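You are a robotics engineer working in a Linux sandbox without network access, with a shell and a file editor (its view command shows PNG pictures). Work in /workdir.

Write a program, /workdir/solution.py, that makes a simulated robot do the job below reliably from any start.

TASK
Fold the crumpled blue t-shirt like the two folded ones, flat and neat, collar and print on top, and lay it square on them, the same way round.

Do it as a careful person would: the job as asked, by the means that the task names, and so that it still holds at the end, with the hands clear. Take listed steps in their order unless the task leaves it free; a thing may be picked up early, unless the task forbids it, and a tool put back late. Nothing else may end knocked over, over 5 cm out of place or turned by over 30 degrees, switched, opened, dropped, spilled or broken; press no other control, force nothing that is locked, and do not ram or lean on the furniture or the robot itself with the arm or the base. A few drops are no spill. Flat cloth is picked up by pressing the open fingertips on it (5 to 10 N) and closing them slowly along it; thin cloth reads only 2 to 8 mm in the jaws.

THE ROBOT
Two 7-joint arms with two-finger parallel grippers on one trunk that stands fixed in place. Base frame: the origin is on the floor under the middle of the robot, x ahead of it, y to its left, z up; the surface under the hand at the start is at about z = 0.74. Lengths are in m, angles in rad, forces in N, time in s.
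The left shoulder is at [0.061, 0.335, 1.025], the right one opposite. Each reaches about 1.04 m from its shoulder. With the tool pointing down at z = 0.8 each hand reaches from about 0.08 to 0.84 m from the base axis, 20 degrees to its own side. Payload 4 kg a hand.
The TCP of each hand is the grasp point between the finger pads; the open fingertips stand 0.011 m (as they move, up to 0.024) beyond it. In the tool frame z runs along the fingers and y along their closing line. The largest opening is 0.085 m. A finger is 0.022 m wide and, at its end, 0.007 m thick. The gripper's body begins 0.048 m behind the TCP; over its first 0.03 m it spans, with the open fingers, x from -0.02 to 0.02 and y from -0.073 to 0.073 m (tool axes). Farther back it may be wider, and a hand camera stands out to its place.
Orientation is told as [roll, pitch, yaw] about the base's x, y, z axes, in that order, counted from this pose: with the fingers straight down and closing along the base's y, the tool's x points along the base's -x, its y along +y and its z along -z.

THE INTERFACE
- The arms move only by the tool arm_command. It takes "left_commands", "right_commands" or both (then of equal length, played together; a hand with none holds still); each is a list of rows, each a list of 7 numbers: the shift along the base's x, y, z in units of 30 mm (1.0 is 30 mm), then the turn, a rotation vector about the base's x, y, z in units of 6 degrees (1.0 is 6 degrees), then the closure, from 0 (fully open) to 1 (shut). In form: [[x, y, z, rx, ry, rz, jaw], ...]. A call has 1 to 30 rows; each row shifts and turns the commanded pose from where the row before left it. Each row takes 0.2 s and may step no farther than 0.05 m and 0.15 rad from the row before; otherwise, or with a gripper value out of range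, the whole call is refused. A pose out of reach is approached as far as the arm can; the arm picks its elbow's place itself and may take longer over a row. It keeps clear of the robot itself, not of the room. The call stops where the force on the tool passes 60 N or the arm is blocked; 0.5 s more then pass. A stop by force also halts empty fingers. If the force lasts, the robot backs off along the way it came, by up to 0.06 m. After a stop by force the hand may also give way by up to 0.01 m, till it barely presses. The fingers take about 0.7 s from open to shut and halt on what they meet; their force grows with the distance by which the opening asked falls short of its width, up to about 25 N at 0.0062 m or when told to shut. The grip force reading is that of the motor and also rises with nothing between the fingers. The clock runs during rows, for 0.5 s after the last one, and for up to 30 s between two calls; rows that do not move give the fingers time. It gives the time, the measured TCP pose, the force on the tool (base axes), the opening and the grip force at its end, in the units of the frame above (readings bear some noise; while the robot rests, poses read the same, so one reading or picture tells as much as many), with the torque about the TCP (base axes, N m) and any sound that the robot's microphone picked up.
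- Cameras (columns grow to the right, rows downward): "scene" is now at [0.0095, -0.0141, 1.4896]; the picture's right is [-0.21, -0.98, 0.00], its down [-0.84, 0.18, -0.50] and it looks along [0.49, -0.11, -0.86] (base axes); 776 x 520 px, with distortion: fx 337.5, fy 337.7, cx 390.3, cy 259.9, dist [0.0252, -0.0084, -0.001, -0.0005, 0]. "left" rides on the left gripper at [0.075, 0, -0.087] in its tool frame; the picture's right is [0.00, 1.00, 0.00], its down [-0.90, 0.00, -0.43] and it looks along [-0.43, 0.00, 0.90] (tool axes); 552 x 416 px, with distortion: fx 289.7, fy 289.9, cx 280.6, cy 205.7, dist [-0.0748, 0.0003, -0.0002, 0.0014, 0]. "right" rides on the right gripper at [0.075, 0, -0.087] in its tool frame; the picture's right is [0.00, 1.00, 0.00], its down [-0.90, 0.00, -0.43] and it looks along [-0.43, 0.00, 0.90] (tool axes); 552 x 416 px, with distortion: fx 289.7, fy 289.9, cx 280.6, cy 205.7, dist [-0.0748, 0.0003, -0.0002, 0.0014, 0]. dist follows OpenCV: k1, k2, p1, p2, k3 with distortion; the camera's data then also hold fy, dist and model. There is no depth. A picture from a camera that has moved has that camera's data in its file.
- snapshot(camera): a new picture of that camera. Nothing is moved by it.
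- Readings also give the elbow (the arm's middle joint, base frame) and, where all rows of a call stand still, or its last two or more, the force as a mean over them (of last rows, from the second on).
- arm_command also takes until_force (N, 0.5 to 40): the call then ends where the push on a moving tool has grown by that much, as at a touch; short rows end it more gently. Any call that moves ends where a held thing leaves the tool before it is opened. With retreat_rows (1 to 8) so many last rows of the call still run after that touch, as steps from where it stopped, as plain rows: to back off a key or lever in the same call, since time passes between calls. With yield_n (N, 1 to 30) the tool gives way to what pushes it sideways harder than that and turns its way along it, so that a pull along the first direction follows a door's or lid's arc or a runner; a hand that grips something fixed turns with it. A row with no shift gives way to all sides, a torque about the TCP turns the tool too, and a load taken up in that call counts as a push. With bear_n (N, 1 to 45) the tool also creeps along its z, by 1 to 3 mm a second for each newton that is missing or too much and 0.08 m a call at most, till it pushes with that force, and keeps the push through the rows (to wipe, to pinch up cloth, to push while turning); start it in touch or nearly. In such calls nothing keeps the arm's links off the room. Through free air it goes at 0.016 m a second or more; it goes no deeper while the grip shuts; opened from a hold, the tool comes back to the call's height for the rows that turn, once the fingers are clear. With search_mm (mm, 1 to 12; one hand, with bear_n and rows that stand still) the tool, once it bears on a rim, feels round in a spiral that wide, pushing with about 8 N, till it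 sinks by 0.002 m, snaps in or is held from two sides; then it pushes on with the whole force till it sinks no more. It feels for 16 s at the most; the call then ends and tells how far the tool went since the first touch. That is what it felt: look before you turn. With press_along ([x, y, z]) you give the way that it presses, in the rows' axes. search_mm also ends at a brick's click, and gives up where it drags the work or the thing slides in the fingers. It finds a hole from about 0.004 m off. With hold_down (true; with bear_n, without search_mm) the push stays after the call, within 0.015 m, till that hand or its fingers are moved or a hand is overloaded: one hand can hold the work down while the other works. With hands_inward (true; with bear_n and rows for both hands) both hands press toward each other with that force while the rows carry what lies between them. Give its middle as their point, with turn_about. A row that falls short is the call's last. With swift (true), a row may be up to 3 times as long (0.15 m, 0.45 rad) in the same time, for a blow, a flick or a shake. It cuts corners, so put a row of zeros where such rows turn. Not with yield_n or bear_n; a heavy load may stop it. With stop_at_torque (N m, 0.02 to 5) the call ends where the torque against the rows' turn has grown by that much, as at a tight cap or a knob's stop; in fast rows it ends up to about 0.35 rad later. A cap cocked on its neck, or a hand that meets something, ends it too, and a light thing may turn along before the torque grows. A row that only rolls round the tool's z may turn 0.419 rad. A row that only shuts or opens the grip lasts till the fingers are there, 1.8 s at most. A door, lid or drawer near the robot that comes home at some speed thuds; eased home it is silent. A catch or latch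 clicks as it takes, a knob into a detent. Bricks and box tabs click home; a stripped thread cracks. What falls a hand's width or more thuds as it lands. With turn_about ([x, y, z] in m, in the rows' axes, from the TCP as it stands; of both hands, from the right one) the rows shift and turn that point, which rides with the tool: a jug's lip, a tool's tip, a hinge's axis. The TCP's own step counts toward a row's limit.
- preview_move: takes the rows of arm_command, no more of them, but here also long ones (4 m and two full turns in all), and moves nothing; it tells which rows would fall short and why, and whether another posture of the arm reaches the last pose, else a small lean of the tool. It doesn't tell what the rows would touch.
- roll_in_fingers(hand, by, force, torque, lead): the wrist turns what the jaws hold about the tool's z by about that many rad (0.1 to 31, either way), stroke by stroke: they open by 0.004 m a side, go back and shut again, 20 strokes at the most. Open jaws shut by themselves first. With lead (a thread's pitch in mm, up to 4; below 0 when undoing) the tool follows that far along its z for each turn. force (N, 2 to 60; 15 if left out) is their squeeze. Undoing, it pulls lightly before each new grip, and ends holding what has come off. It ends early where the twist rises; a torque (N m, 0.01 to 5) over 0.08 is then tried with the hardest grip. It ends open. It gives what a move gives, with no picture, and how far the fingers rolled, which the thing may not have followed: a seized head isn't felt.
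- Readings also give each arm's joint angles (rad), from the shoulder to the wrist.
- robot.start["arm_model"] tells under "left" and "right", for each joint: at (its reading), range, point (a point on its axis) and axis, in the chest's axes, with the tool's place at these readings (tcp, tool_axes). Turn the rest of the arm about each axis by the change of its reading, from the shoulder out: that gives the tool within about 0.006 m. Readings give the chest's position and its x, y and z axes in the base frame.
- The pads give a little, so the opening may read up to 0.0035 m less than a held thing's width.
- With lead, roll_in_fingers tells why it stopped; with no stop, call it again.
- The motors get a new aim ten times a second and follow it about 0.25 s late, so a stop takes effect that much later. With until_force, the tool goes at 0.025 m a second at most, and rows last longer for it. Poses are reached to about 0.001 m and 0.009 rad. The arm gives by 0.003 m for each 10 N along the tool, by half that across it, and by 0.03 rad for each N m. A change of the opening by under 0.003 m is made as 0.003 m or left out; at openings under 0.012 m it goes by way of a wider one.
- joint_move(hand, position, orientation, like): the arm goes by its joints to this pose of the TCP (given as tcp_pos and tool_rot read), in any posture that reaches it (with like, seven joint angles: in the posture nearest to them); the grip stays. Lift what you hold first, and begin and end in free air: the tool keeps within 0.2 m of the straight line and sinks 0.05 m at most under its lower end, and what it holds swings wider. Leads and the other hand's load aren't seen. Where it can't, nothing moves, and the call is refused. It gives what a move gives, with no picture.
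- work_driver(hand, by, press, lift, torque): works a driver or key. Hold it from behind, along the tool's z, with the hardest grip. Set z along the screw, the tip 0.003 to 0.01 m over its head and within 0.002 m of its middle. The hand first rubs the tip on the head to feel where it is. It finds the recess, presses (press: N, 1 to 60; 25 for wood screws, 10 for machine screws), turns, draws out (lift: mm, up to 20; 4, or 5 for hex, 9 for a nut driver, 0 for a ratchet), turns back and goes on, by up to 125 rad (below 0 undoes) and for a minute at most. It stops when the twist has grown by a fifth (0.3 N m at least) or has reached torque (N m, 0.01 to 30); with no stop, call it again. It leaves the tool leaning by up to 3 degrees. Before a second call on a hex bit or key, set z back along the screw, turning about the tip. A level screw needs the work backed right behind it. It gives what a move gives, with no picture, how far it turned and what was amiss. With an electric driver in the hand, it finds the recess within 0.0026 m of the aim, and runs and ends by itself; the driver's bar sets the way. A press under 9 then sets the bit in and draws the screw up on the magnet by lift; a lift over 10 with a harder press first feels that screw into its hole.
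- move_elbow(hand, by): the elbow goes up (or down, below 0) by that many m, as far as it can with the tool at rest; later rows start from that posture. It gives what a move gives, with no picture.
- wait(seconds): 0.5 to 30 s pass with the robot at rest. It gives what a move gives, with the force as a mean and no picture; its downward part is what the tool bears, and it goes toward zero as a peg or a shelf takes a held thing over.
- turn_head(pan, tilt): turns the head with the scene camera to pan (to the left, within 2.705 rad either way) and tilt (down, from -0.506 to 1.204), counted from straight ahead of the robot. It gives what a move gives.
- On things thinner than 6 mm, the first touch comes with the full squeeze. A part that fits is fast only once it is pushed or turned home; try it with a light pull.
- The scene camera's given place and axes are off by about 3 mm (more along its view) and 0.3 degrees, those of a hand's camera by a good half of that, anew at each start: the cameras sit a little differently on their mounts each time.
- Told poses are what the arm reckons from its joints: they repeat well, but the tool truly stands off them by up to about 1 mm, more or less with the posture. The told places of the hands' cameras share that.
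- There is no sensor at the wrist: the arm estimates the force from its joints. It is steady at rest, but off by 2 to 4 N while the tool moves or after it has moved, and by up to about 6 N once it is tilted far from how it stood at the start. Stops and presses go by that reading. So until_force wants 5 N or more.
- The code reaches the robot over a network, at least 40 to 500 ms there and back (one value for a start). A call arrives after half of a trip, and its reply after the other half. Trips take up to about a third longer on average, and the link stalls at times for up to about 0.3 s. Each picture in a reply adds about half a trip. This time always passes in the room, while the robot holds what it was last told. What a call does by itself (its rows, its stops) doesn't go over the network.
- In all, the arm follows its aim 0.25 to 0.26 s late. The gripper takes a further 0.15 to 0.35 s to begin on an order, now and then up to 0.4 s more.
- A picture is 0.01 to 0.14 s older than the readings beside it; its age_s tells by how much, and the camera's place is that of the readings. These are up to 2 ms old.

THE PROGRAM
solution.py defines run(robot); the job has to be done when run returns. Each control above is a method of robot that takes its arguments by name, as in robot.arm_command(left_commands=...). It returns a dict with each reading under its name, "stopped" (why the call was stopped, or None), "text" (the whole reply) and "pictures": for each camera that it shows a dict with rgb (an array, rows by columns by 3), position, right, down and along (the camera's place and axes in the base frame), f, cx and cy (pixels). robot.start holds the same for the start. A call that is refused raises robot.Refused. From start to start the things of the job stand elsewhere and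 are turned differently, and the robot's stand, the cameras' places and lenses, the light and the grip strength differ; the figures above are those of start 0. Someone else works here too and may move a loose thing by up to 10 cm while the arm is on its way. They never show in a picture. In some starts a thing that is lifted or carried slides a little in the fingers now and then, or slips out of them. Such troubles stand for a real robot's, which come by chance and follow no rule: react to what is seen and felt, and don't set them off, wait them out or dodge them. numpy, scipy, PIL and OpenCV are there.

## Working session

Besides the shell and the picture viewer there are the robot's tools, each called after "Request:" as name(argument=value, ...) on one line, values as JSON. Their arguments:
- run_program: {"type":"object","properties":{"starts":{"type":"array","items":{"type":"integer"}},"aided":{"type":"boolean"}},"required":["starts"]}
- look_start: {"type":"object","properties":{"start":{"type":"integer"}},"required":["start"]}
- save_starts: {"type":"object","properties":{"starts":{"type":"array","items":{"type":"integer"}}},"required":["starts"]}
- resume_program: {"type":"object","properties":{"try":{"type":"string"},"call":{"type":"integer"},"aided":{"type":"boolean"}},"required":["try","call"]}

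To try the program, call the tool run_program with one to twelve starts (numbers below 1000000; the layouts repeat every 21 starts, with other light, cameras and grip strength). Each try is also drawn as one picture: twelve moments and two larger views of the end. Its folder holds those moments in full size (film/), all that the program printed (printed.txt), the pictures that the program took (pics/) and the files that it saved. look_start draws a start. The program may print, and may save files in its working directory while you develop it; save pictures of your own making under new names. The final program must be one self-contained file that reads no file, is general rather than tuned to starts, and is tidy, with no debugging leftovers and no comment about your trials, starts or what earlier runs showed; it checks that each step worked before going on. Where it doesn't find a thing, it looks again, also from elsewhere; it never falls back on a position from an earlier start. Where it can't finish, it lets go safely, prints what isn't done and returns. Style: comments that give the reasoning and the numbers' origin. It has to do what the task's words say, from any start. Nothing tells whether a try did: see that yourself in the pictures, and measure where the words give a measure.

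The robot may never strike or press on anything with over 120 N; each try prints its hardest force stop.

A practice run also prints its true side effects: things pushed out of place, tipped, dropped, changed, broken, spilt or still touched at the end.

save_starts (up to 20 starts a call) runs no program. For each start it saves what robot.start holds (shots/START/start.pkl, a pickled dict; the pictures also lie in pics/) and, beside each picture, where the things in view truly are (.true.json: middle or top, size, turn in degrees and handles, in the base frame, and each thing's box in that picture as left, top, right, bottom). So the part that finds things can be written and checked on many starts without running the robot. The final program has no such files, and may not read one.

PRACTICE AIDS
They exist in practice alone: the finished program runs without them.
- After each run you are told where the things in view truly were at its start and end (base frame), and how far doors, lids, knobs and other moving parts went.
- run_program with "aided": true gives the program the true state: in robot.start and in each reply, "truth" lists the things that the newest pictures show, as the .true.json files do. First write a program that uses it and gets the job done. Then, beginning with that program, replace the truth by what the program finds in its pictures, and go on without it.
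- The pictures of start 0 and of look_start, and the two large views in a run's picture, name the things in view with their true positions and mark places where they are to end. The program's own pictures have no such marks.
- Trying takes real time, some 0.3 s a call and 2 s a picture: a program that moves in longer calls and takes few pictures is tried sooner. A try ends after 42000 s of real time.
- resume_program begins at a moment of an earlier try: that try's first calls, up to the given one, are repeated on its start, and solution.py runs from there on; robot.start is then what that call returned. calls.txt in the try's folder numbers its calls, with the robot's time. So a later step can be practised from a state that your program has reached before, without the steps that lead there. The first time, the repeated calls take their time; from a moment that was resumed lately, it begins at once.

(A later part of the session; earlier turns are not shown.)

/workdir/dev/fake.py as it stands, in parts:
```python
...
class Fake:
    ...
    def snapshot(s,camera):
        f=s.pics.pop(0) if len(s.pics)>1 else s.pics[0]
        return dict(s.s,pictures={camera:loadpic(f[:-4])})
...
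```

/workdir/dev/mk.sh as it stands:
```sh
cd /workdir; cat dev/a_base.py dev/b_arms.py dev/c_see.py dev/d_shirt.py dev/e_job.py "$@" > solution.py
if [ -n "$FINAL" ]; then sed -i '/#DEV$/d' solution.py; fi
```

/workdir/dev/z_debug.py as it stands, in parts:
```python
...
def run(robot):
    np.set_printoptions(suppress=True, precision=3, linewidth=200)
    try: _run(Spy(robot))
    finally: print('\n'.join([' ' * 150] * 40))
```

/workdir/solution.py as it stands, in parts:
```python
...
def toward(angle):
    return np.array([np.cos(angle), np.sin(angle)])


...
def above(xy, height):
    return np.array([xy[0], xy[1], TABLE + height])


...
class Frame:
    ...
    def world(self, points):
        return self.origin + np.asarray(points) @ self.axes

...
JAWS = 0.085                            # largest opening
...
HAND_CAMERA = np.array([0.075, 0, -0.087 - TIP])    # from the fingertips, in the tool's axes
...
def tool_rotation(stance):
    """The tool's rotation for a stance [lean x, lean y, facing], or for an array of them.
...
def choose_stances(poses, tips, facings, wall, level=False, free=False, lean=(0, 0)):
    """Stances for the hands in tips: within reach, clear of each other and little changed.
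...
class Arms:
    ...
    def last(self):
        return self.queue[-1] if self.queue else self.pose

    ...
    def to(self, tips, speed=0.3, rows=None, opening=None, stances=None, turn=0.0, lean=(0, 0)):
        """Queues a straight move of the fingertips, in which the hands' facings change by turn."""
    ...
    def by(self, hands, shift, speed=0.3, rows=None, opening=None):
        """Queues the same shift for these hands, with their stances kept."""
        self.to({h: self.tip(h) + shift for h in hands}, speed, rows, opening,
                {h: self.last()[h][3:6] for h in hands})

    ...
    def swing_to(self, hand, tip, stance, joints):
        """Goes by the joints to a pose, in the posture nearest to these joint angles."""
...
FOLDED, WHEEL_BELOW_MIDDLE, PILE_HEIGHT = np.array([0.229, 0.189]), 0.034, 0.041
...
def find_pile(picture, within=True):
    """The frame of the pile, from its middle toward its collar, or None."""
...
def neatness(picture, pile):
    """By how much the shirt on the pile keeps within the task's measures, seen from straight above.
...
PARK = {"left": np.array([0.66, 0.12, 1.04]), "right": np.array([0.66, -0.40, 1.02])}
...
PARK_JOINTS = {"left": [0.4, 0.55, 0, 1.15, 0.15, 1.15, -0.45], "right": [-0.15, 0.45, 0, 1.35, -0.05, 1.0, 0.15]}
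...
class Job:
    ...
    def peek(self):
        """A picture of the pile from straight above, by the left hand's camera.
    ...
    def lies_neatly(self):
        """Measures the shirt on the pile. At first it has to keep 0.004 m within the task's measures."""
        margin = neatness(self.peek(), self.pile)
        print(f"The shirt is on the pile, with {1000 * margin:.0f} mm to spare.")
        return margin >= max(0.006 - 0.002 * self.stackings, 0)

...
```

View /workdir/dev/m.jpg

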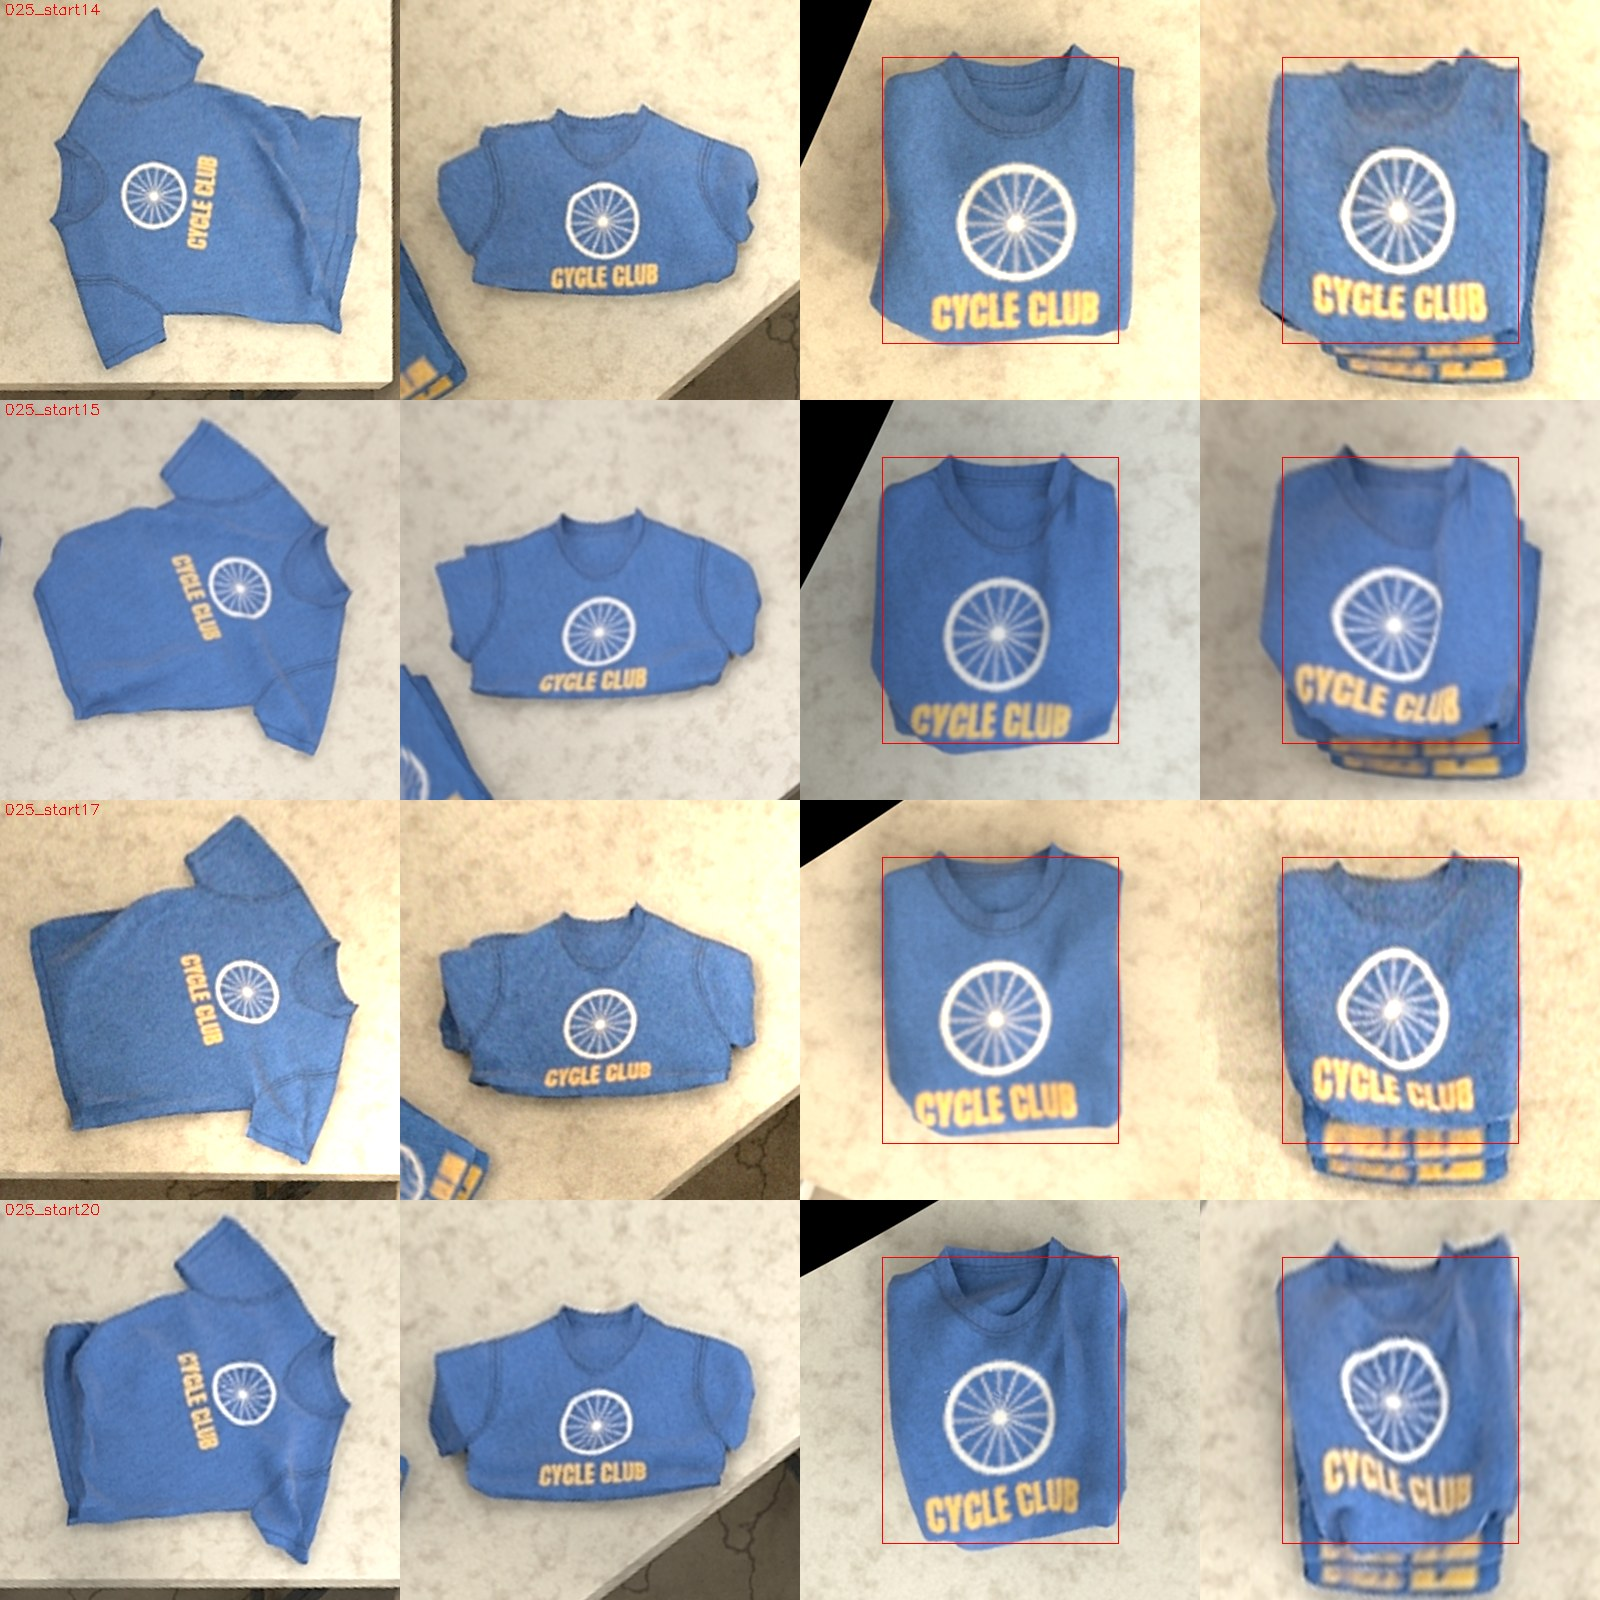

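```bash
cd /workdir; for d in runs/025_start15 runs/025_start20 runs/025_start14; do echo == $d; grep -v '^ *$' $d/printed.txt | awk '/^#/{h=$0} /^     l /{s=$0; sub(/.*elb \[/,"",s); split(s,a," "); if(a[2]+0>0.32) print h " || " $0}' | cut -c1-230; done; grep -v '^ *$' runs/025_start20/printed.txt | sed -n 1,50p | cut -c1-200; cat dev/y_pat.py | head -30
```

```text
== runs/025_start15
#1 [11s t=7.1] joint_move call<swing_to<survey<work   ||      l [0.515 0.173 0.991] face 3.14 z -0.00,0.00 F [0.5, 0.1, -0.3] o 0.0852 0.1 elb [0.27 0.36 1.39]
== runs/025_start20
#1 [13s t=8.0] joint_move call<swing_to<survey<work   ||      l [0.515 0.175 0.974] face 3.14 z 0.00,0.00 F [-0.5, -0.1, 0.4] o 0.085 0.1 elb [0.28 0.36 1.38]
== runs/025_start14
#54 [2355s t=173.1] arm_command call<park<clear 2  ||      l [0.66  0.12  1.041] face 0.00 z 0.34,-0.00 F [0.9, 1.5, 0.4] o 0.04 0.2 elb [0.32 0.34 1.36]
#1 [13s t=8.0] joint_move call<swing_to<survey<work  
     l [0.515 0.175 0.974] face 3.14 z 0.00,0.00 F [-0.5, -0.1, 0.4] o 0.085 0.1 elb [0.28 0.36 1.38]
     r [ 0.66 -0.4   1.02] face -0.00 z 0.35,-0.00 F [0.8, -0.2, 0.6] o 0.085 0.0 elb [ 0.24 -0.36  1.4 ]
#2 [29s t=17.5] joint_move call<swing_to<survey<work  
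     l [0.66 0.12 1.04] face -0.00 z 0.34,-0.00 F [0.9, -0.2, 0.4] o 0.085 0.0 elb [0.26 0.25 1.39]
     r [ 0.66 -0.4   1.02] face -0.00 z 0.35,-0.00 F [1.0, -0.1, 0.9] o 0.085 0.1 elb [ 0.24 -0.36  1.4 ]
#3 [31s t=19.0] turn_head snapshot<search<survey<work  
#4 [33s t=None] snapshot snapshot<search<survey<work  
#5 [37s t=21.7] arm_command call<peek<survey 4 
     l [0.648 0.188 1.045] face 0.80 z 0.19,0.13 F [0.2, 0.3, 1.0] o 0.085 0.1 elb [0.28 0.23 1.37]
#6 [39s t=22.9] arm_command call<peek<survey 1 
     l [0.645 0.205 1.046] face 1.00 z 0.16,0.16 F [0.6, 0.8, 0.2] o 0.085 0.0 elb [0.29 0.23 1.36]
#7 [40s t=None] snapshot peek<survey<work  
#8 [44s t=25.3] arm_command call<park<peek 3 
     l [0.657 0.141 1.042] face 0.25 z 0.30,0.04 F [1.4, -0.4, 0.5] o 0.085 0.1 elb [0.27 0.25 1.38]
#9 [46s t=26.4] arm_command call<park<peek 1 
     l [0.66  0.121 1.04 ] face 0.00 z 0.34,-0.00 F [-0.7, 1.5, 1.0] o 0.085 0.0 elb [0.26 0.25 1.39]
pile [0.667 0.249] 27.794399886322008 front 0.3439999999999992 close (array([0.671, 0.246]), np.float64(29.297552522461423))
#10 [49s t=None] snapshot snapshot<work  
pile now (array([0.671, 0.247]), np.float64(27.994312181616685))
#11 [55s t=29.6] arm_command call<play<pinch 4 
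     r [0.707 0.009 0.805] face 0.21 z 0.34,0.07 F [-0.5, 0.4, 1.2] o 0.0406 0.1 elb [ 0.36 -0.15  1.27]
#12 [71s t=32.5] arm_command call<play<pinch 2 
     r [0.705 0.01  0.755] face 0.21 z 0.34,0.07 F [0.4, -0.5, 1.5] o 0.0406 0.1 elb [ 0.37 -0.15  1.24]
#13 [258s t=40.8] arm_command call<play<pinch 8 
     r [0.707 0.011 0.747] face 0.22 z 0.34,0.08 F [-0.6, 0.0, 5.4] o 0.0 35.4 elb [ 0.37 -0.14  1.24]
Setback: the cloth is not in the fingers
#14 [289s t=42.8] arm_command call<park<clear 5 
     l [0.66 0.12 1.04] face -0.00 z 0.34,-0.00 F [0.7, 0.9, 1.4] o 0.0406 0.1 elb [0.26 0.25 1.38]
     r [ 0.659 -0.399  1.02 ] face 0.00 z 0.34,0.01 F [0.5, 0.6, 0.5] o 0.0402 0.2 elb [ 0.24 -0.37  1.4 ]
#15 [291s t=None] snapshot snapshot<work  
pile now (array([0.671, 0.247]), np.float64(27.91451128895532))
#16 [297s t=46.0] arm_command call<play<pinch 5 
     r [0.702 0.02  0.804] face 0.28 z 0.33,0.10 F [-0.6, 0.0, -0.1] o 0.0402 0.1 elb [ 0.36 -0.16  1.27]
#17 [313s t=48.9] arm_command call<play<pinch 2 
     r [0.704 0.018 0.755] face 0.28 z 0.33,0.10 F [0.2, 0.6, 2.3] o 0.0402 0.1 elb [ 0.37 -0.15  1.24]
#18 [483s t=57.0] arm_command call<play<pinch 8 
     r [0.706 0.018 0.746] face 0.28 z 0.34,0.10 F [-0.4, -0.7, 6.6] o 0.0023 44.0 elb [ 0.37 -0.15  1.24]
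#19 [572s t=62.0] arm_command call<play<take_ends 16 
     r [ 0.516 -0.409  0.901] face -0.00 z 0.00,0.00 F [-1.9, 0.6, -0.5] o 0.002 43.2 elb [ 0.25 -0.35  1.4 ]
#20 [583s t=None] snapshot snapshot<search<look<take_ends  
#21 [766s t=71.4] arm_command call<play<pinch 12 
     l [ 0.456 -0.036  0.744] face -0.07 z 0.00,-0.01 F [1.5, -1.2, 9.8] o 0.0027 43.5 elb [0.31 0.13 1.3 ]
#22 [831s t=74.6] arm_command call<play<stretch_and_lay 7 
     l [0.421 0.002 1.161] face -0.22 z 0.00,-0.08 F [0.0, -0.8, 0.7] o 0.0027 43.6 elb [0.2  0.24 1.41]
     r [ 0.42  -0.422  1.16 ] face -0.21 z -0.07,-0.82 F [-0.6, 2.7, -0.3] o 0.002 44.1 elb [ 0.16 -0.27  1.43]
#23 [881s t=77.4] arm_command call<stretch_and_lay<open_up 7 stopped in row 5 (left hand): the force on the tool changed by as much as was asked; the commanded pose now lies on the row's line, as far 
     l [0.42  0.032 1.16 ] face -0.23 z 0.04,0.00 F [0.7, -3.4, -0.3] o 0.0027 44.2 elb [0.19 0.24 1.42]
     r [ 0.42  -0.452  1.16 ] face -0.17 z -0.11,-0.84 F [-1.0, 5.1, -1.0] o 0.002 43.8 elb [ 0.17 -0.26  1.43]
span 0.46803878200188065

_peek = Job.peek
def side_view(self):
    arms = self.arms
    arms.to({"right": above(self.pile.world((0, -0.2)), 0.09)}, 0.6, opening=JAWS, stances={"right": np.r_[0.85 * self.pile.axes[1], self.pile.angle - np.pi / 2]})
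    arms.run(); self.robot.snapshot(camera="right")
    arms.to({"right": PARK["right"]}, 0.6, stances={"right": PARK_STANCE}); arms.run()
def peek(self):
    arms = self.arms
    self.park(["left"]); side_view(self)
    for u, v in ((0.07, -0.065), (-0.07, -0.065), (-0.03, 0)):
        spot = self.pile.world((u, v))
        arms.to({"left": above(spot, PILE_HEIGHT + 0.08)}, 0.6, opening=0.04)
        arms.by(["left"], [0, 0, -0.076], 0.2); arms.by(["left"], 0, rows=1); arms.by(["left"], [0, 0, 0.076], 0.2)
    arms.run()
    self.park(["left"]); side_view(self)
    return _peek(self)
Job.peek = peek
```

View /workdir/runs/025_start20/film.png

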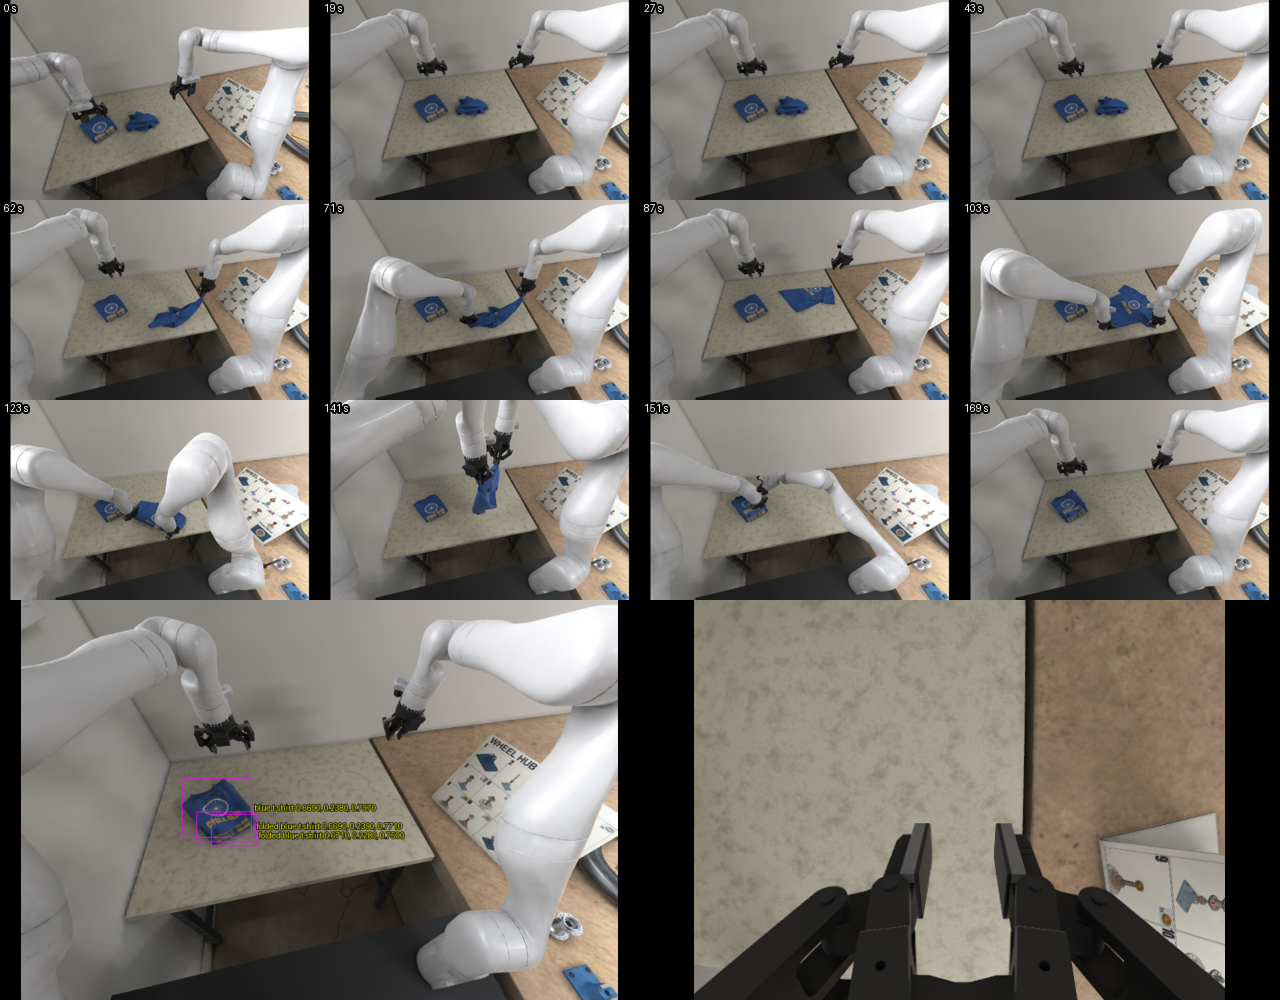

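```bash
cd /workdir; for d in runs/01[5-9]_start* runs/02[0-3]_start*; do python3 - $d <<'EOF'
import sys,re
d=sys.argv[1]
try: L=open(d+'/printed.txt').read().split('\n')
except Exception: sys.exit()
out=[]
for i,l in enumerate(L):
    if l.startswith('packet'):
        T=[x for x in L[:i] if x.startswith('     T [[')]
        if T:
            m=re.findall(r"T (\[\[.*?\]\]) (\[.*?\]) (\S+) (\S+) box",T[-1])[0]; out.append((m[3],m[2]))
if out: print(d[5:],out)
EOF
done; ls runs | head -80 | tr '\n' ' '; python3 - <<'EOF'
import json
print(json.dumps(json.load(open('/workdir/shots/0/pics/000_scene.true.json')))[:1800])
EOF
```

```text
015_start13 [('0.821', '0.33')]
015_start18 [('0.817', '0.33')]
015_start5 [('0.818', '0.33')]
015_start9 [('0.817', '0.29')]
016_start18 [('0.825', '0.32')]
018_start18 [('0.832', '0.3')]
018_start5 [('0.823', '0.31')]
018_start9 [('0.819', '0.31')]
019_start0 [('0.823', '0.31')]
019_start13 [('0.82', '0.3')]
019_start19 [('0.819', '0.31')]
019_start7 [('0.826', '0.31')]
021_start1 [('0.824', '0.29')]
021_start2 [('0.835', '0.29')]
021_start4 [('0.831', '0.3'), ('0.814', '0.3')]
021_start6 [('0.825', '0.3')]
023_start10 [('0.819', '0.31'), ('0.82', '0.29')]
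023_start11 [('0.829', '0.3'), ('0.82', '0.32'), ('0.827', '0.31'), ('0.836', '0.29')]
023_start3 [('0.81', '0.31'), ('0.828', '0.28')]
023_start7 [('0.831', '0.31'), ('0.812', '0.3')]
002_start0 003_start0 003_start2 003_start3 003_start5 004_start0 004_start4 005_start0 005_start1 005_start10 005_start11 005_start2 005_start3 005_start4 005_start5 005_start6 005_start7 005_start8 005_start9 006_start1 006_start2 006_start4 006_start5 007_start0 007_start10 007_start4 007_start5 008_start12 008_start18 008_start19 008_start5 009_start0 009_start12 009_start19 009_start5 010_start12 011_start0 012_start10 012_start16 012_start3 012_start9 013_start10 013_start16 013_start5 013_start9 014_start10 014_start16 014_start5 014_start9 015_start13 015_start18 015_start5 015_start9 016_start18 017_start18 017_start19 017_start5 017_start9 018_start18 018_start19 018_start5 018_start9 019_start0 019_start13 019_start19 019_start7 021_start1 021_start2 021_start4 021_start6 022_start0 022_start1 022_start4 022_start7 023_start10 023_start11 023_start3 023_start7 024_start5 025_start14 {"time_s": 0.0, "things": [{"name": "blue t-shirt", "centre": [0.405, -0.12, 0.765], "corners": [[0.524, -0.055, 0.745], [0.408, 0.009, 0.761], [0.322, -0.183, 0.751], [0.385, -0.237, 0.758]], "top_z": 0.813, "own_corners": [[0.338, -0.109, 0.742], [0.399, -0.144, 0.767], [0.397, -0.037, 0.741], [0.37, -0.192, 0.741]], "lies_open": 0.21, "neck": [0.487, -0.061, 0.741], "box": [346, 232, 451, 303]}, {"name": "folded blue t-shirt", "centre": [0.44, 0.208, 0.771], "size": [0.189, 0.229, 0.021], "yaw": -90.0, "tilt": 0, "foot_top_z": [0.761, 0.782], "box": [220, 237, 301, 327]}, {"name": "folded blue t-shirt", "centre": [0.439, 0.199, 0.75], "size": [0.189, 0.229, 0.021], "yaw": -92.0, "tilt": 0, "foot_top_z":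 [0.738, 0.762], "box": [228, 247, 303, 331]}]}
```

```bash
cd /workdir; grep -l side_view runs/*/printed.txt; ls runs/023_start11/pics | grep right; ls runs/023_start7/pics | grep right; ls runs/021_start2/pics | grep -v json | tail -4; for d in $(grep -l side_view runs/*/printed.txt); do grep -v '^ *$' $d | grep -E "^     T \[\[|side_view" | cut -c1-260 | tail -12; done
```

```text
runs/019_start0/printed.txt
runs/019_start13/printed.txt
runs/019_start19/printed.txt
runs/019_start7/printed.txt
000_right.json
000_right.png
290_right.json
290_right.png
000_right.json
000_right.png
142_right.json
142_right.png
035_scene.png
039_scene.png
043_scene.png
045_left.png
     T [[0.678, -0.028, 0.742], [0.48, -0.253, 0.747], [0.435, -0.263, 0.741], [0.646, 0.042, 0.741]] [0.612, -0.18, 0.745] 0.52 0.778 box [[0.685, -0.024, 0.748], [0.534, 0.083, 0.75], [0.346, -0.159, 0.758], [0.438, -0.284, 0.766]]
     T [[0.526, -0.208, 0.901], [0.537, -0.202, 1.117], [0.48, -0.197, 1.043], [0.498, -0.127, 0.83]] [0.586, -0.202, 1.066] 0.11 1.172 box [[0.594, -0.205, 1.111], [0.423, -0.054, 0.924], [0.389, -0.111, 1.136], [0.553, -0.222, 1.163]]
#29 [1711s t=123.5] arm_command side_view<peek<work 6 
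#30 [1713s t=None] snapshot side_view<peek<work  
     T [[0.507, 0.208, 0.783], [0.51, 0.157, 0.788], [0.468, 0.213, 0.794], [0.429, 0.178, 0.783]] [0.555, 0.214, 0.786] 0.3 0.824 box [[0.538, 0.11, 0.791], [0.533, 0.298, 0.796], [0.33, 0.298, 0.803], [0.33, 0.117, 0.805]]
#31 [1717s t=126.5] arm_command side_view<peek<work 7 
#34 [1780s t=136.0] arm_command side_view<peek<work 7 
#35 [1781s t=None] snapshot side_view<peek<work  
     T [[0.505, 0.206, 0.783], [0.508, 0.158, 0.788], [0.467, 0.213, 0.792], [0.429, 0.177, 0.783]] [0.555, 0.213, 0.785] 0.31 0.823 box [[0.536, 0.108, 0.792], [0.532, 0.296, 0.796], [0.33, 0.297, 0.804], [0.327, 0.117, 0.799]]
#36 [1785s t=139.1] arm_command side_view<peek<work 7 
     T [[0.505, 0.206, 0.783], [0.508, 0.158, 0.788], [0.467, 0.213, 0.792], [0.429, 0.177, 0.783]] [0.555, 0.213, 0.785] 0.31 0.823 box [[0.536, 0.108, 0.792], [0.532, 0.296, 0.796], [0.33, 0.297, 0.804], [0.327, 0.117, 0.799]]
     T [[0.505, 0.206, 0.783], [0.508, 0.158, 0.788], [0.467, 0.213, 0.792], [0.429, 0.177, 0.783]] [0.555, 0.213, 0.785] 0.31 0.823 box [[0.536, 0.108, 0.792], [0.532, 0.296, 0.796], [0.33, 0.297, 0.804], [0.327, 0.117, 0.799]]
     T [[0.659, -0.086, 0.751], [0.49, -0.317, 0.742], [0.41, -0.293, 0.741], [0.626, -0.011, 0.741]] [0.587, -0.241, 0.744] 0.49 0.771 box [[0.653, -0.044, 0.757], [0.521, 0.015, 0.751], [0.338, -0.225, 0.759], [0.439, -0.344, 0.764]]
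     T [[0.509, -0.259, 0.9], [0.53, -0.273, 1.137], [0.46, -0.249, 1.04], [0.476, -0.204, 0.828]] [0.559, -0.27, 1.066] 0.1 1.171 box [[0.574, -0.274, 1.119], [0.412, -0.117, 0.953], [0.378, -0.17, 1.119], [0.541, -0.29, 1.16]]
#29 [1615s t=116.8] arm_command side_view<peek<work 6 
#30 [1617s t=None] snapshot side_view<peek<work  
     T [[0.607, 0.231, 0.783], [0.661, 0.148, 0.786], [0.574, 0.209, 0.795], [0.58, 0.151, 0.783]] [0.657, 0.224, 0.784] 0.3 0.82 box [[0.685, 0.128, 0.792], [0.61, 0.303, 0.802], [0.425, 0.227, 0.799], [0.493, 0.064, 0.799]]
#31 [1622s t=120.0] arm_command side_view<peek<work 6 
#34 [1688s t=128.0] arm_command side_view<peek<work 6 
#35 [1689s t=None] snapshot side_view<peek<work  
     T [[0.608, 0.23, 0.783], [0.659, 0.149, 0.787], [0.574, 0.207, 0.795], [0.581, 0.15, 0.783]] [0.657, 0.224, 0.784] 0.3 0.82 box [[0.685, 0.129, 0.787], [0.61, 0.302, 0.802], [0.426, 0.226, 0.799], [0.491, 0.061, 0.79]]
#36 [1693s t=130.4] arm_command side_view<peek<work 6 
     T [[0.608, 0.23, 0.783], [0.659, 0.149, 0.787], [0.574, 0.207, 0.795], [0.581, 0.15, 0.783]] [0.657, 0.224, 0.784] 0.3 0.82 box [[0.685, 0.129, 0.787], [0.61, 0.302, 0.802], [0.426, 0.226, 0.799], [0.491, 0.061, 0.79]]
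     T [[0.608, 0.23, 0.783], [0.659, 0.149, 0.787], [0.574, 0.207, 0.795], [0.581, 0.15, 0.783]] [0.657, 0.224, 0.784] 0.3 0.82 box [[0.685, 0.129, 0.787], [0.61, 0.302, 0.802], [0.426, 0.226, 0.799], [0.491, 0.061, 0.79]]
     T [[0.724, -0.084, 0.746], [0.551, -0.298, 0.752], [0.49, -0.292, 0.741], [0.677, -0.016, 0.741]] [0.668, -0.228, 0.742] 0.52 0.77 box [[0.732, -0.075, 0.746], [0.59, 0.031, 0.75], [0.4, -0.208, 0.756], [0.504, -0.334, 0.766]]
     T [[0.565, -0.253, 0.896], [0.595, -0.255, 1.128], [0.543, -0.242, 1.045], [0.558, -0.185, 0.829]] [0.64, -0.253, 1.065] 0.1 1.17 box [[0.646, -0.245, 1.118], [0.48, -0.1, 0.922], [0.443, -0.157, 1.128], [0.625, -0.264, 1.144]]
#28 [1516s t=111.9] arm_command side_view<peek<work 6 
#29 [1518s t=None] snapshot side_view<peek<work  
     T [[0.674, 0.172, 0.783], [0.664, 0.114, 0.79], [0.663, 0.203, 0.795], [0.615, 0.166, 0.783]] [0.732, 0.151, 0.783] 0.31 0.819 box [[0.751, 0.237, 0.793], [0.557, 0.327, 0.804], [0.486, 0.179, 0.805], [0.665, 0.076, 0.793]]
#30 [1523s t=115.8] arm_command side_view<peek<work 8 
#33 [1589s t=126.2] arm_command side_view<peek<work 8 
#34 [1590s t=None] snapshot side_view<peek<work  
     T [[0.674, 0.171, 0.783], [0.663, 0.112, 0.79], [0.662, 0.202, 0.794], [0.615, 0.165, 0.783]] [0.732, 0.15, 0.784] 0.31 0.819 box [[0.751, 0.236, 0.793], [0.557, 0.325, 0.805], [0.487, 0.176, 0.806], [0.662, 0.072, 0.788]]
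#35 [1595s t=129.7] arm_command side_view<peek<work 8 
     T [[0.674, 0.171, 0.783], [0.663, 0.112, 0.79], [0.662, 0.202, 0.794], [0.615, 0.165, 0.783]] [0.732, 0.15, 0.784] 0.31 0.819 box [[0.751, 0.236, 0.793], [0.557, 0.325, 0.805], [0.487, 0.176, 0.806], [0.662, 0.072, 0.788]]
     T [[0.674, 0.171, 0.783], [0.663, 0.112, 0.79], [0.662, 0.202, 0.794], [0.615, 0.165, 0.783]] [0.732, 0.15, 0.784] 0.31 0.819 box [[0.751, 0.236, 0.793], [0.557, 0.325, 0.805], [0.487, 0.176, 0.806], [0.662, 0.072, 0.788]]
     T [[0.677, -0.017, 0.742], [0.476, -0.223, 0.749], [0.425, -0.226, 0.741], [0.643, 0.037, 0.741]] [0.606, -0.171, 0.742] 0.51 0.766 box [[0.685, -0.008, 0.742], [0.543, 0.096, 0.751], [0.345, -0.144, 0.755], [0.451, -0.268, 0.75]]
     T [[0.512, -0.192, 0.893], [0.522, -0.183, 1.138], [0.502, -0.173, 1.049], [0.49, -0.116, 0.83]] [0.579, -0.189, 1.063] 0.1 1.174 box [[0.594, -0.19, 1.111], [0.418, -0.037, 0.96], [0.393, -0.096, 1.128], [0.55, -0.208, 1.165]]
#28 [1654s t=116.2] arm_command side_view<peek<work 6 
#29 [1655s t=None] snapshot side_view<peek<work  
     T [[0.533, 0.244, 0.787], [0.517, 0.163, 0.787], [0.509, 0.25, 0.793], [0.453, 0.235, 0.783]] [0.587, 0.233, 0.783] 0.31 0.826 box [[0.574, 0.325, 0.792], [0.381, 0.36, 0.803], [0.357, 0.18, 0.807], [0.552, 0.133, 0.806]]
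#30 [1659s t=119.4] arm_command side_view<peek<work 7 
#33 [1719s t=128.1] arm_command side_view<peek<work 7 
#34 [1720s t=None] snapshot side_view<peek<work  
     T [[0.533, 0.243, 0.787], [0.517, 0.162, 0.787], [0.509, 0.25, 0.793], [0.453, 0.235, 0.783]] [0.587, 0.233, 0.783] 0.31 0.826 box [[0.574, 0.324, 0.792], [0.381, 0.359, 0.803], [0.356, 0.179, 0.804], [0.551, 0.128, 0.798]]
#35 [1725s t=131.5] arm_command side_view<peek<work 7 
     T [[0.533, 0.243, 0.787], [0.517, 0.162, 0.787], [0.509, 0.25, 0.793], [0.453, 0.235, 0.783]] [0.587, 0.233, 0.783] 0.31 0.826 box [[0.574, 0.324, 0.792], [0.381, 0.359, 0.803], [0.356, 0.179, 0.804], [0.551, 0.128, 0.798]]
     T [[0.533, 0.243, 0.787], [0.517, 0.162, 0.787], [0.509, 0.25, 0.793], [0.453, 0.235, 0.783]] [0.587, 0.233, 0.783] 0.31 0.826 box [[0.574, 0.324, 0.792], [0.381, 0.359, 0.803], [0.356, 0.179, 0.804], [0.551, 0.128, 0.798]]
```

```bash
cd /workdir; python3 - <<'EOF'
import cv2,glob,numpy as np
fs=['runs/023_start11/pics/290_right.png','runs/023_start7/pics/142_right.png']+sorted(glob.glob('runs/023_start3/pics/*_right.png'))[1:]+sorted(glob.glob('runs/023_start10/pics/*_right.png'))[1:]+sorted(glob.glob('runs/019_start7/pics/*_right.png'))[1:2]+sorted(glob.glob('runs/019_start0/pics/*_right.png'))[1:2]
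print(fs)
ims=[]
for f in fs:
    im=cv2.imread(f)[20:300]; im=cv2.resize(im,None,fx=1.4,fy=1.4,interpolation=cv2.INTER_CUBIC); cv2.putText(im,f[5:18],(4,14),0,0.5,(0,0,255)); ims.append(im)
while len(ims)%2: ims.append(0*ims[0])
cv2.imwrite('dev/m.jpg',np.vstack([np.hstack(ims[i:i+2]) for i in range(0,len(ims),2)]),[1,88])
EOF
```

```text
['runs/023_start11/pics/290_right.png', 'runs/023_start7/pics/142_right.png', 'runs/023_start3/pics/204_right.png', 'runs/023_start10/pics/166_right.png', 'runs/019_start7/pics/040_right.png', 'runs/019_start0/pics/042_right.png']
```

View /workdir/dev/m.jpg

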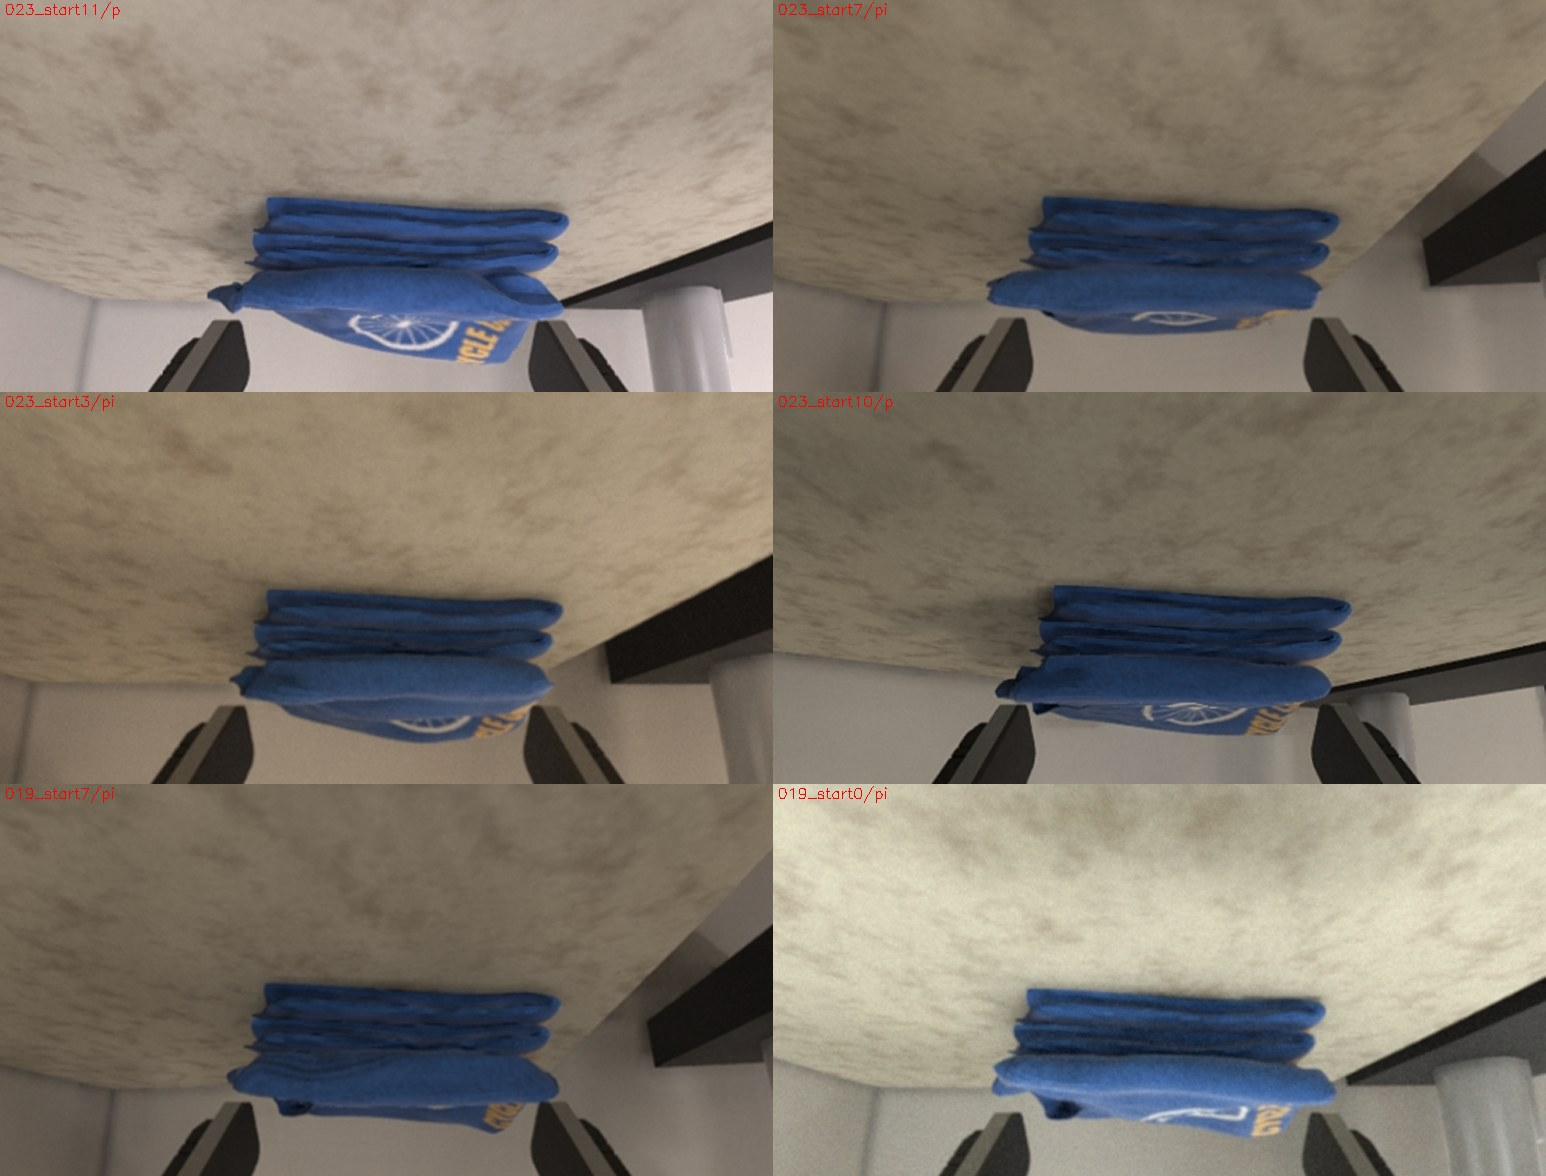

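```bash
cd /workdir; cat > dev/y_pat2.py <<'EOF'

def stereo(self):
    arms, facing = self.arms, 1.0
    for u, v, tilt in ((0, -0.16, 0.75), (0.07, -0.06, 0.42), (-0.06, -0.06, 0.42)):
        eye = above(self.pile.world((u, v)), 0.30); stance = np.r_[tilt * toward(facing + 0.4), facing]
        stance = choose_stances(arms.last(), {"left": eye - tool_rotation(stance).apply(HAND_CAMERA)}, {"left": facing}, arms.wall, lean=stance[:2])["left"]
        arms.to({"left": eye - tool_rotation(stance).apply(HAND_CAMERA)}, 0.5, opening=JAWS, stances={"left": stance})
        arms.run(); self.robot.snapshot(camera="left")
def neat(self):
    arms = self.arms
    stereo(self); neatness(self.peek(), self.pile)
    for u, v in ((-0.09, 0.07), (-0.04, 0.075), (0.03, 0.075), (-0.085, 0.02)):
        spot = self.pile.world((u, v)); print('HOOK pat', u, v)
        arms.to({"left": above(spot, PILE_HEIGHT + 0.07)}, 0.6, opening=0.015)
        arms.by(["left"], [0, 0, -0.061], 0.15); arms.run()
        arms.by(["left"], [0, 0, 0.061], 0.2); arms.run(); self.robot.snapshot(camera="scene")
    stereo(self); neatness(self.peek(), self.pile); self.snapshot()
    return True
Job.lies_neatly = neat
EOF
sh dev/mk.sh dev/y_pat2.py dev/z_debug.py; cat > dev/t33.py <<'EOF'
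exec(open('dev/fake.py').read().split('import solution')[0])
import solution as S
for k in (0,5):
    f=Fake(k,[f'shots/{k}/pics/000_scene.png']); job=S.Job(f); arms=job.arms
    for h in ('right','left'): arms.swing_to(h,S.PARK[h],S.PARK_STANCE,S.PARK_JOINTS[h])
    job.pile=S.find_pile(job.snapshot()); S.neatness=lambda *a:0; job.lies_neatly()
EOF
python3 dev/t33.py | cut -c1-150
```

```text
q [-0.15114417  0.45314737 -0.00826588  1.34237415 -0.05426705  1.00004047
  0.16558345]
q [ 0.40420142  0.54038676 -0.00300982  1.13383486  0.15102244  1.14798663
 -0.44640572]
HOOK pat -0.09 0.07
HOOK pat -0.04 0.075
HOOK pat 0.03 0.075
HOOK pat -0.085 0.02
q [ 0.40420142  0.54038676 -0.00300982  1.13383486  0.15102244  1.14798663
 -0.44640572]
q [-0.15118385  0.4536987  -0.0082746   1.34162629 -0.05436078  1.00034368
  0.16559953]
q [ 0.4038353   0.54037319 -0.00309936  1.13388968  0.15081197  1.14805375
 -0.44602634]
HOOK pat -0.09 0.07
HOOK pat -0.04 0.075
HOOK pat 0.03 0.075
HOOK pat -0.085 0.02
```

Request:
run_program(starts=[8,12,16,18], aided=true)

```text
start 8: the program ran to its end; ended at 187 s after 78 calls; force stops 0; side effects: none; picture: runs/026_start8/film.png
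truly, at the start (base frame, m): blue t-shirt middle [0.517, -0.111, 0.765], its own corners (two of the hem, then the upper outer ends) [[0.453, -0.089, 0.742], [0.507, -0.134, 0.767], [0.523, -0.028, 0.741], [0.47, -0.176, 0.741]], the middle of its top edge [0.608, -0.068, 0.741], 21% lying open; folded blue t-shirt middle [0.634, 0.236, 0.771], turned -109.0 degrees; folded blue t-shirt middle [0.628, 0.231, 0.75], turned -112.0 degrees
truly, at the end (base frame, m): blue t-shirt middle [0.636, 0.239, 0.794], its own corners (two of the hem, then the upper outer ends) [[0.713, 0.208, 0.783], [0.663, 0.155, 0.795], [0.679, 0.253, 0.792], [0.643, 0.202, 0.783]], the middle of its top edge [0.75, 0.198, 0.78], 29% lying open; folded blue t-shirt middle [0.634, 0.236, 0.771], turned -109.0 degrees; folded blue t-shirt middle [0.628, 0.231, 0.75], turned -112.0 degrees

start 12: the program ran to its end; ended at 176 s after 79 calls; force stops 0; side effects: none; picture: runs/026_start12/film.png
truly, at the start (base frame, m): blue t-shirt middle [0.504, -0.079, 0.765], its own corners (two of the hem, then the upper outer ends) [[0.439, -0.094, 0.742], [0.508, -0.104, 0.767], [0.466, -0.005, 0.741], [0.499, -0.159, 0.741]], the middle of its top edge [0.559, 0.006, 0.741], 21% lying open; folded blue t-shirt middle [0.491, 0.255, 0.771], turned -87.0 degrees; folded blue t-shirt middle [0.492, 0.248, 0.75], turned -89.0 degrees
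truly, at the end (base frame, m): blue t-shirt middle [0.488, 0.257, 0.793], its own corners (two of the hem, then the upper outer ends) [[0.57, 0.288, 0.783], [0.556, 0.226, 0.797], [0.52, 0.274, 0.791], [0.511, 0.234, 0.782]], the middle of its top edge [0.614, 0.262, 0.78], 30% lying open; folded blue t-shirt middle [0.491, 0.255, 0.771], turned -87.0 degrees; folded blue t-shirt middle [0.492, 0.248, 0.75], turned -89.0 degrees

start 16: the program ran to its end; ended at 170 s after 79 calls; force stops 0; side effects: none; picture: runs/026_start16/film.png
truly, at the start (base frame, m): blue t-shirt middle [0.611, -0.133, 0.765], its own corners (two of the hem, then the upper outer ends) [[0.546, -0.152, 0.742], [0.616, -0.157, 0.767], [0.568, -0.061, 0.741], [0.61, -0.213, 0.741]], the middle of its top edge [0.66, -0.044, 0.741], 20% lying open; folded blue t-shirt middle [0.688, 0.196, 0.771], turned -114.0 degrees; folded blue t-shirt middle [0.681, 0.195, 0.75], turned -117.0 degrees
truly, at the end (base frame, m): blue t-shirt middle [0.682, 0.205, 0.793], its own corners (two of the hem, then the upper outer ends) [[0.738, 0.185, 0.785], [0.724, 0.116, 0.796], [0.732, 0.217, 0.791], [0.692, 0.173, 0.783]], the middle of its top edge [0.796, 0.139, 0.784], 31% lying open; folded blue t-shirt middle [0.688, 0.196, 0.771], turned -114.0 degrees; folded blue t-shirt middle [0.681, 0.195, 0.75], turned -117.0 degrees

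start 18: the program ran to its end; ended at 285 s after 118 calls; force stops 0; side effects: none; picture: runs/026_start18/film.png
truly, at the start (base frame, m): blue t-shirt middle [0.357, -0.097, 0.765], its own corners (two of the hem, then the upper outer ends) [[0.293, -0.12, 0.742], [0.363, -0.121, 0.767], [0.31, -0.028, 0.741], [0.361, -0.177, 0.741]], the middle of its top edge [0.401, -0.006, 0.741], 21% lying open; folded blue t-shirt middle [0.398, 0.209, 0.771], turned -64.0 degrees; folded blue t-shirt middle [0.4, 0.198, 0.75], turned -66.0 degrees
truly, at the end (base frame, m): blue t-shirt middle [0.4, 0.214, 0.792], its own corners (two of the hem, then the upper outer ends) [[0.476, 0.281, 0.783], [0.493, 0.244, 0.783], [0.397, 0.26, 0.794], [0.436, 0.197, 0.783]], the middle of its top edge [0.506, 0.255, 0.785], 29% lying open; folded blue t-shirt middle [0.398, 0.209, 0.771], turned -64.0 degrees; folded blue t-shirt middle [0.4, 0.198, 0.75], turned -66.0 degrees
```

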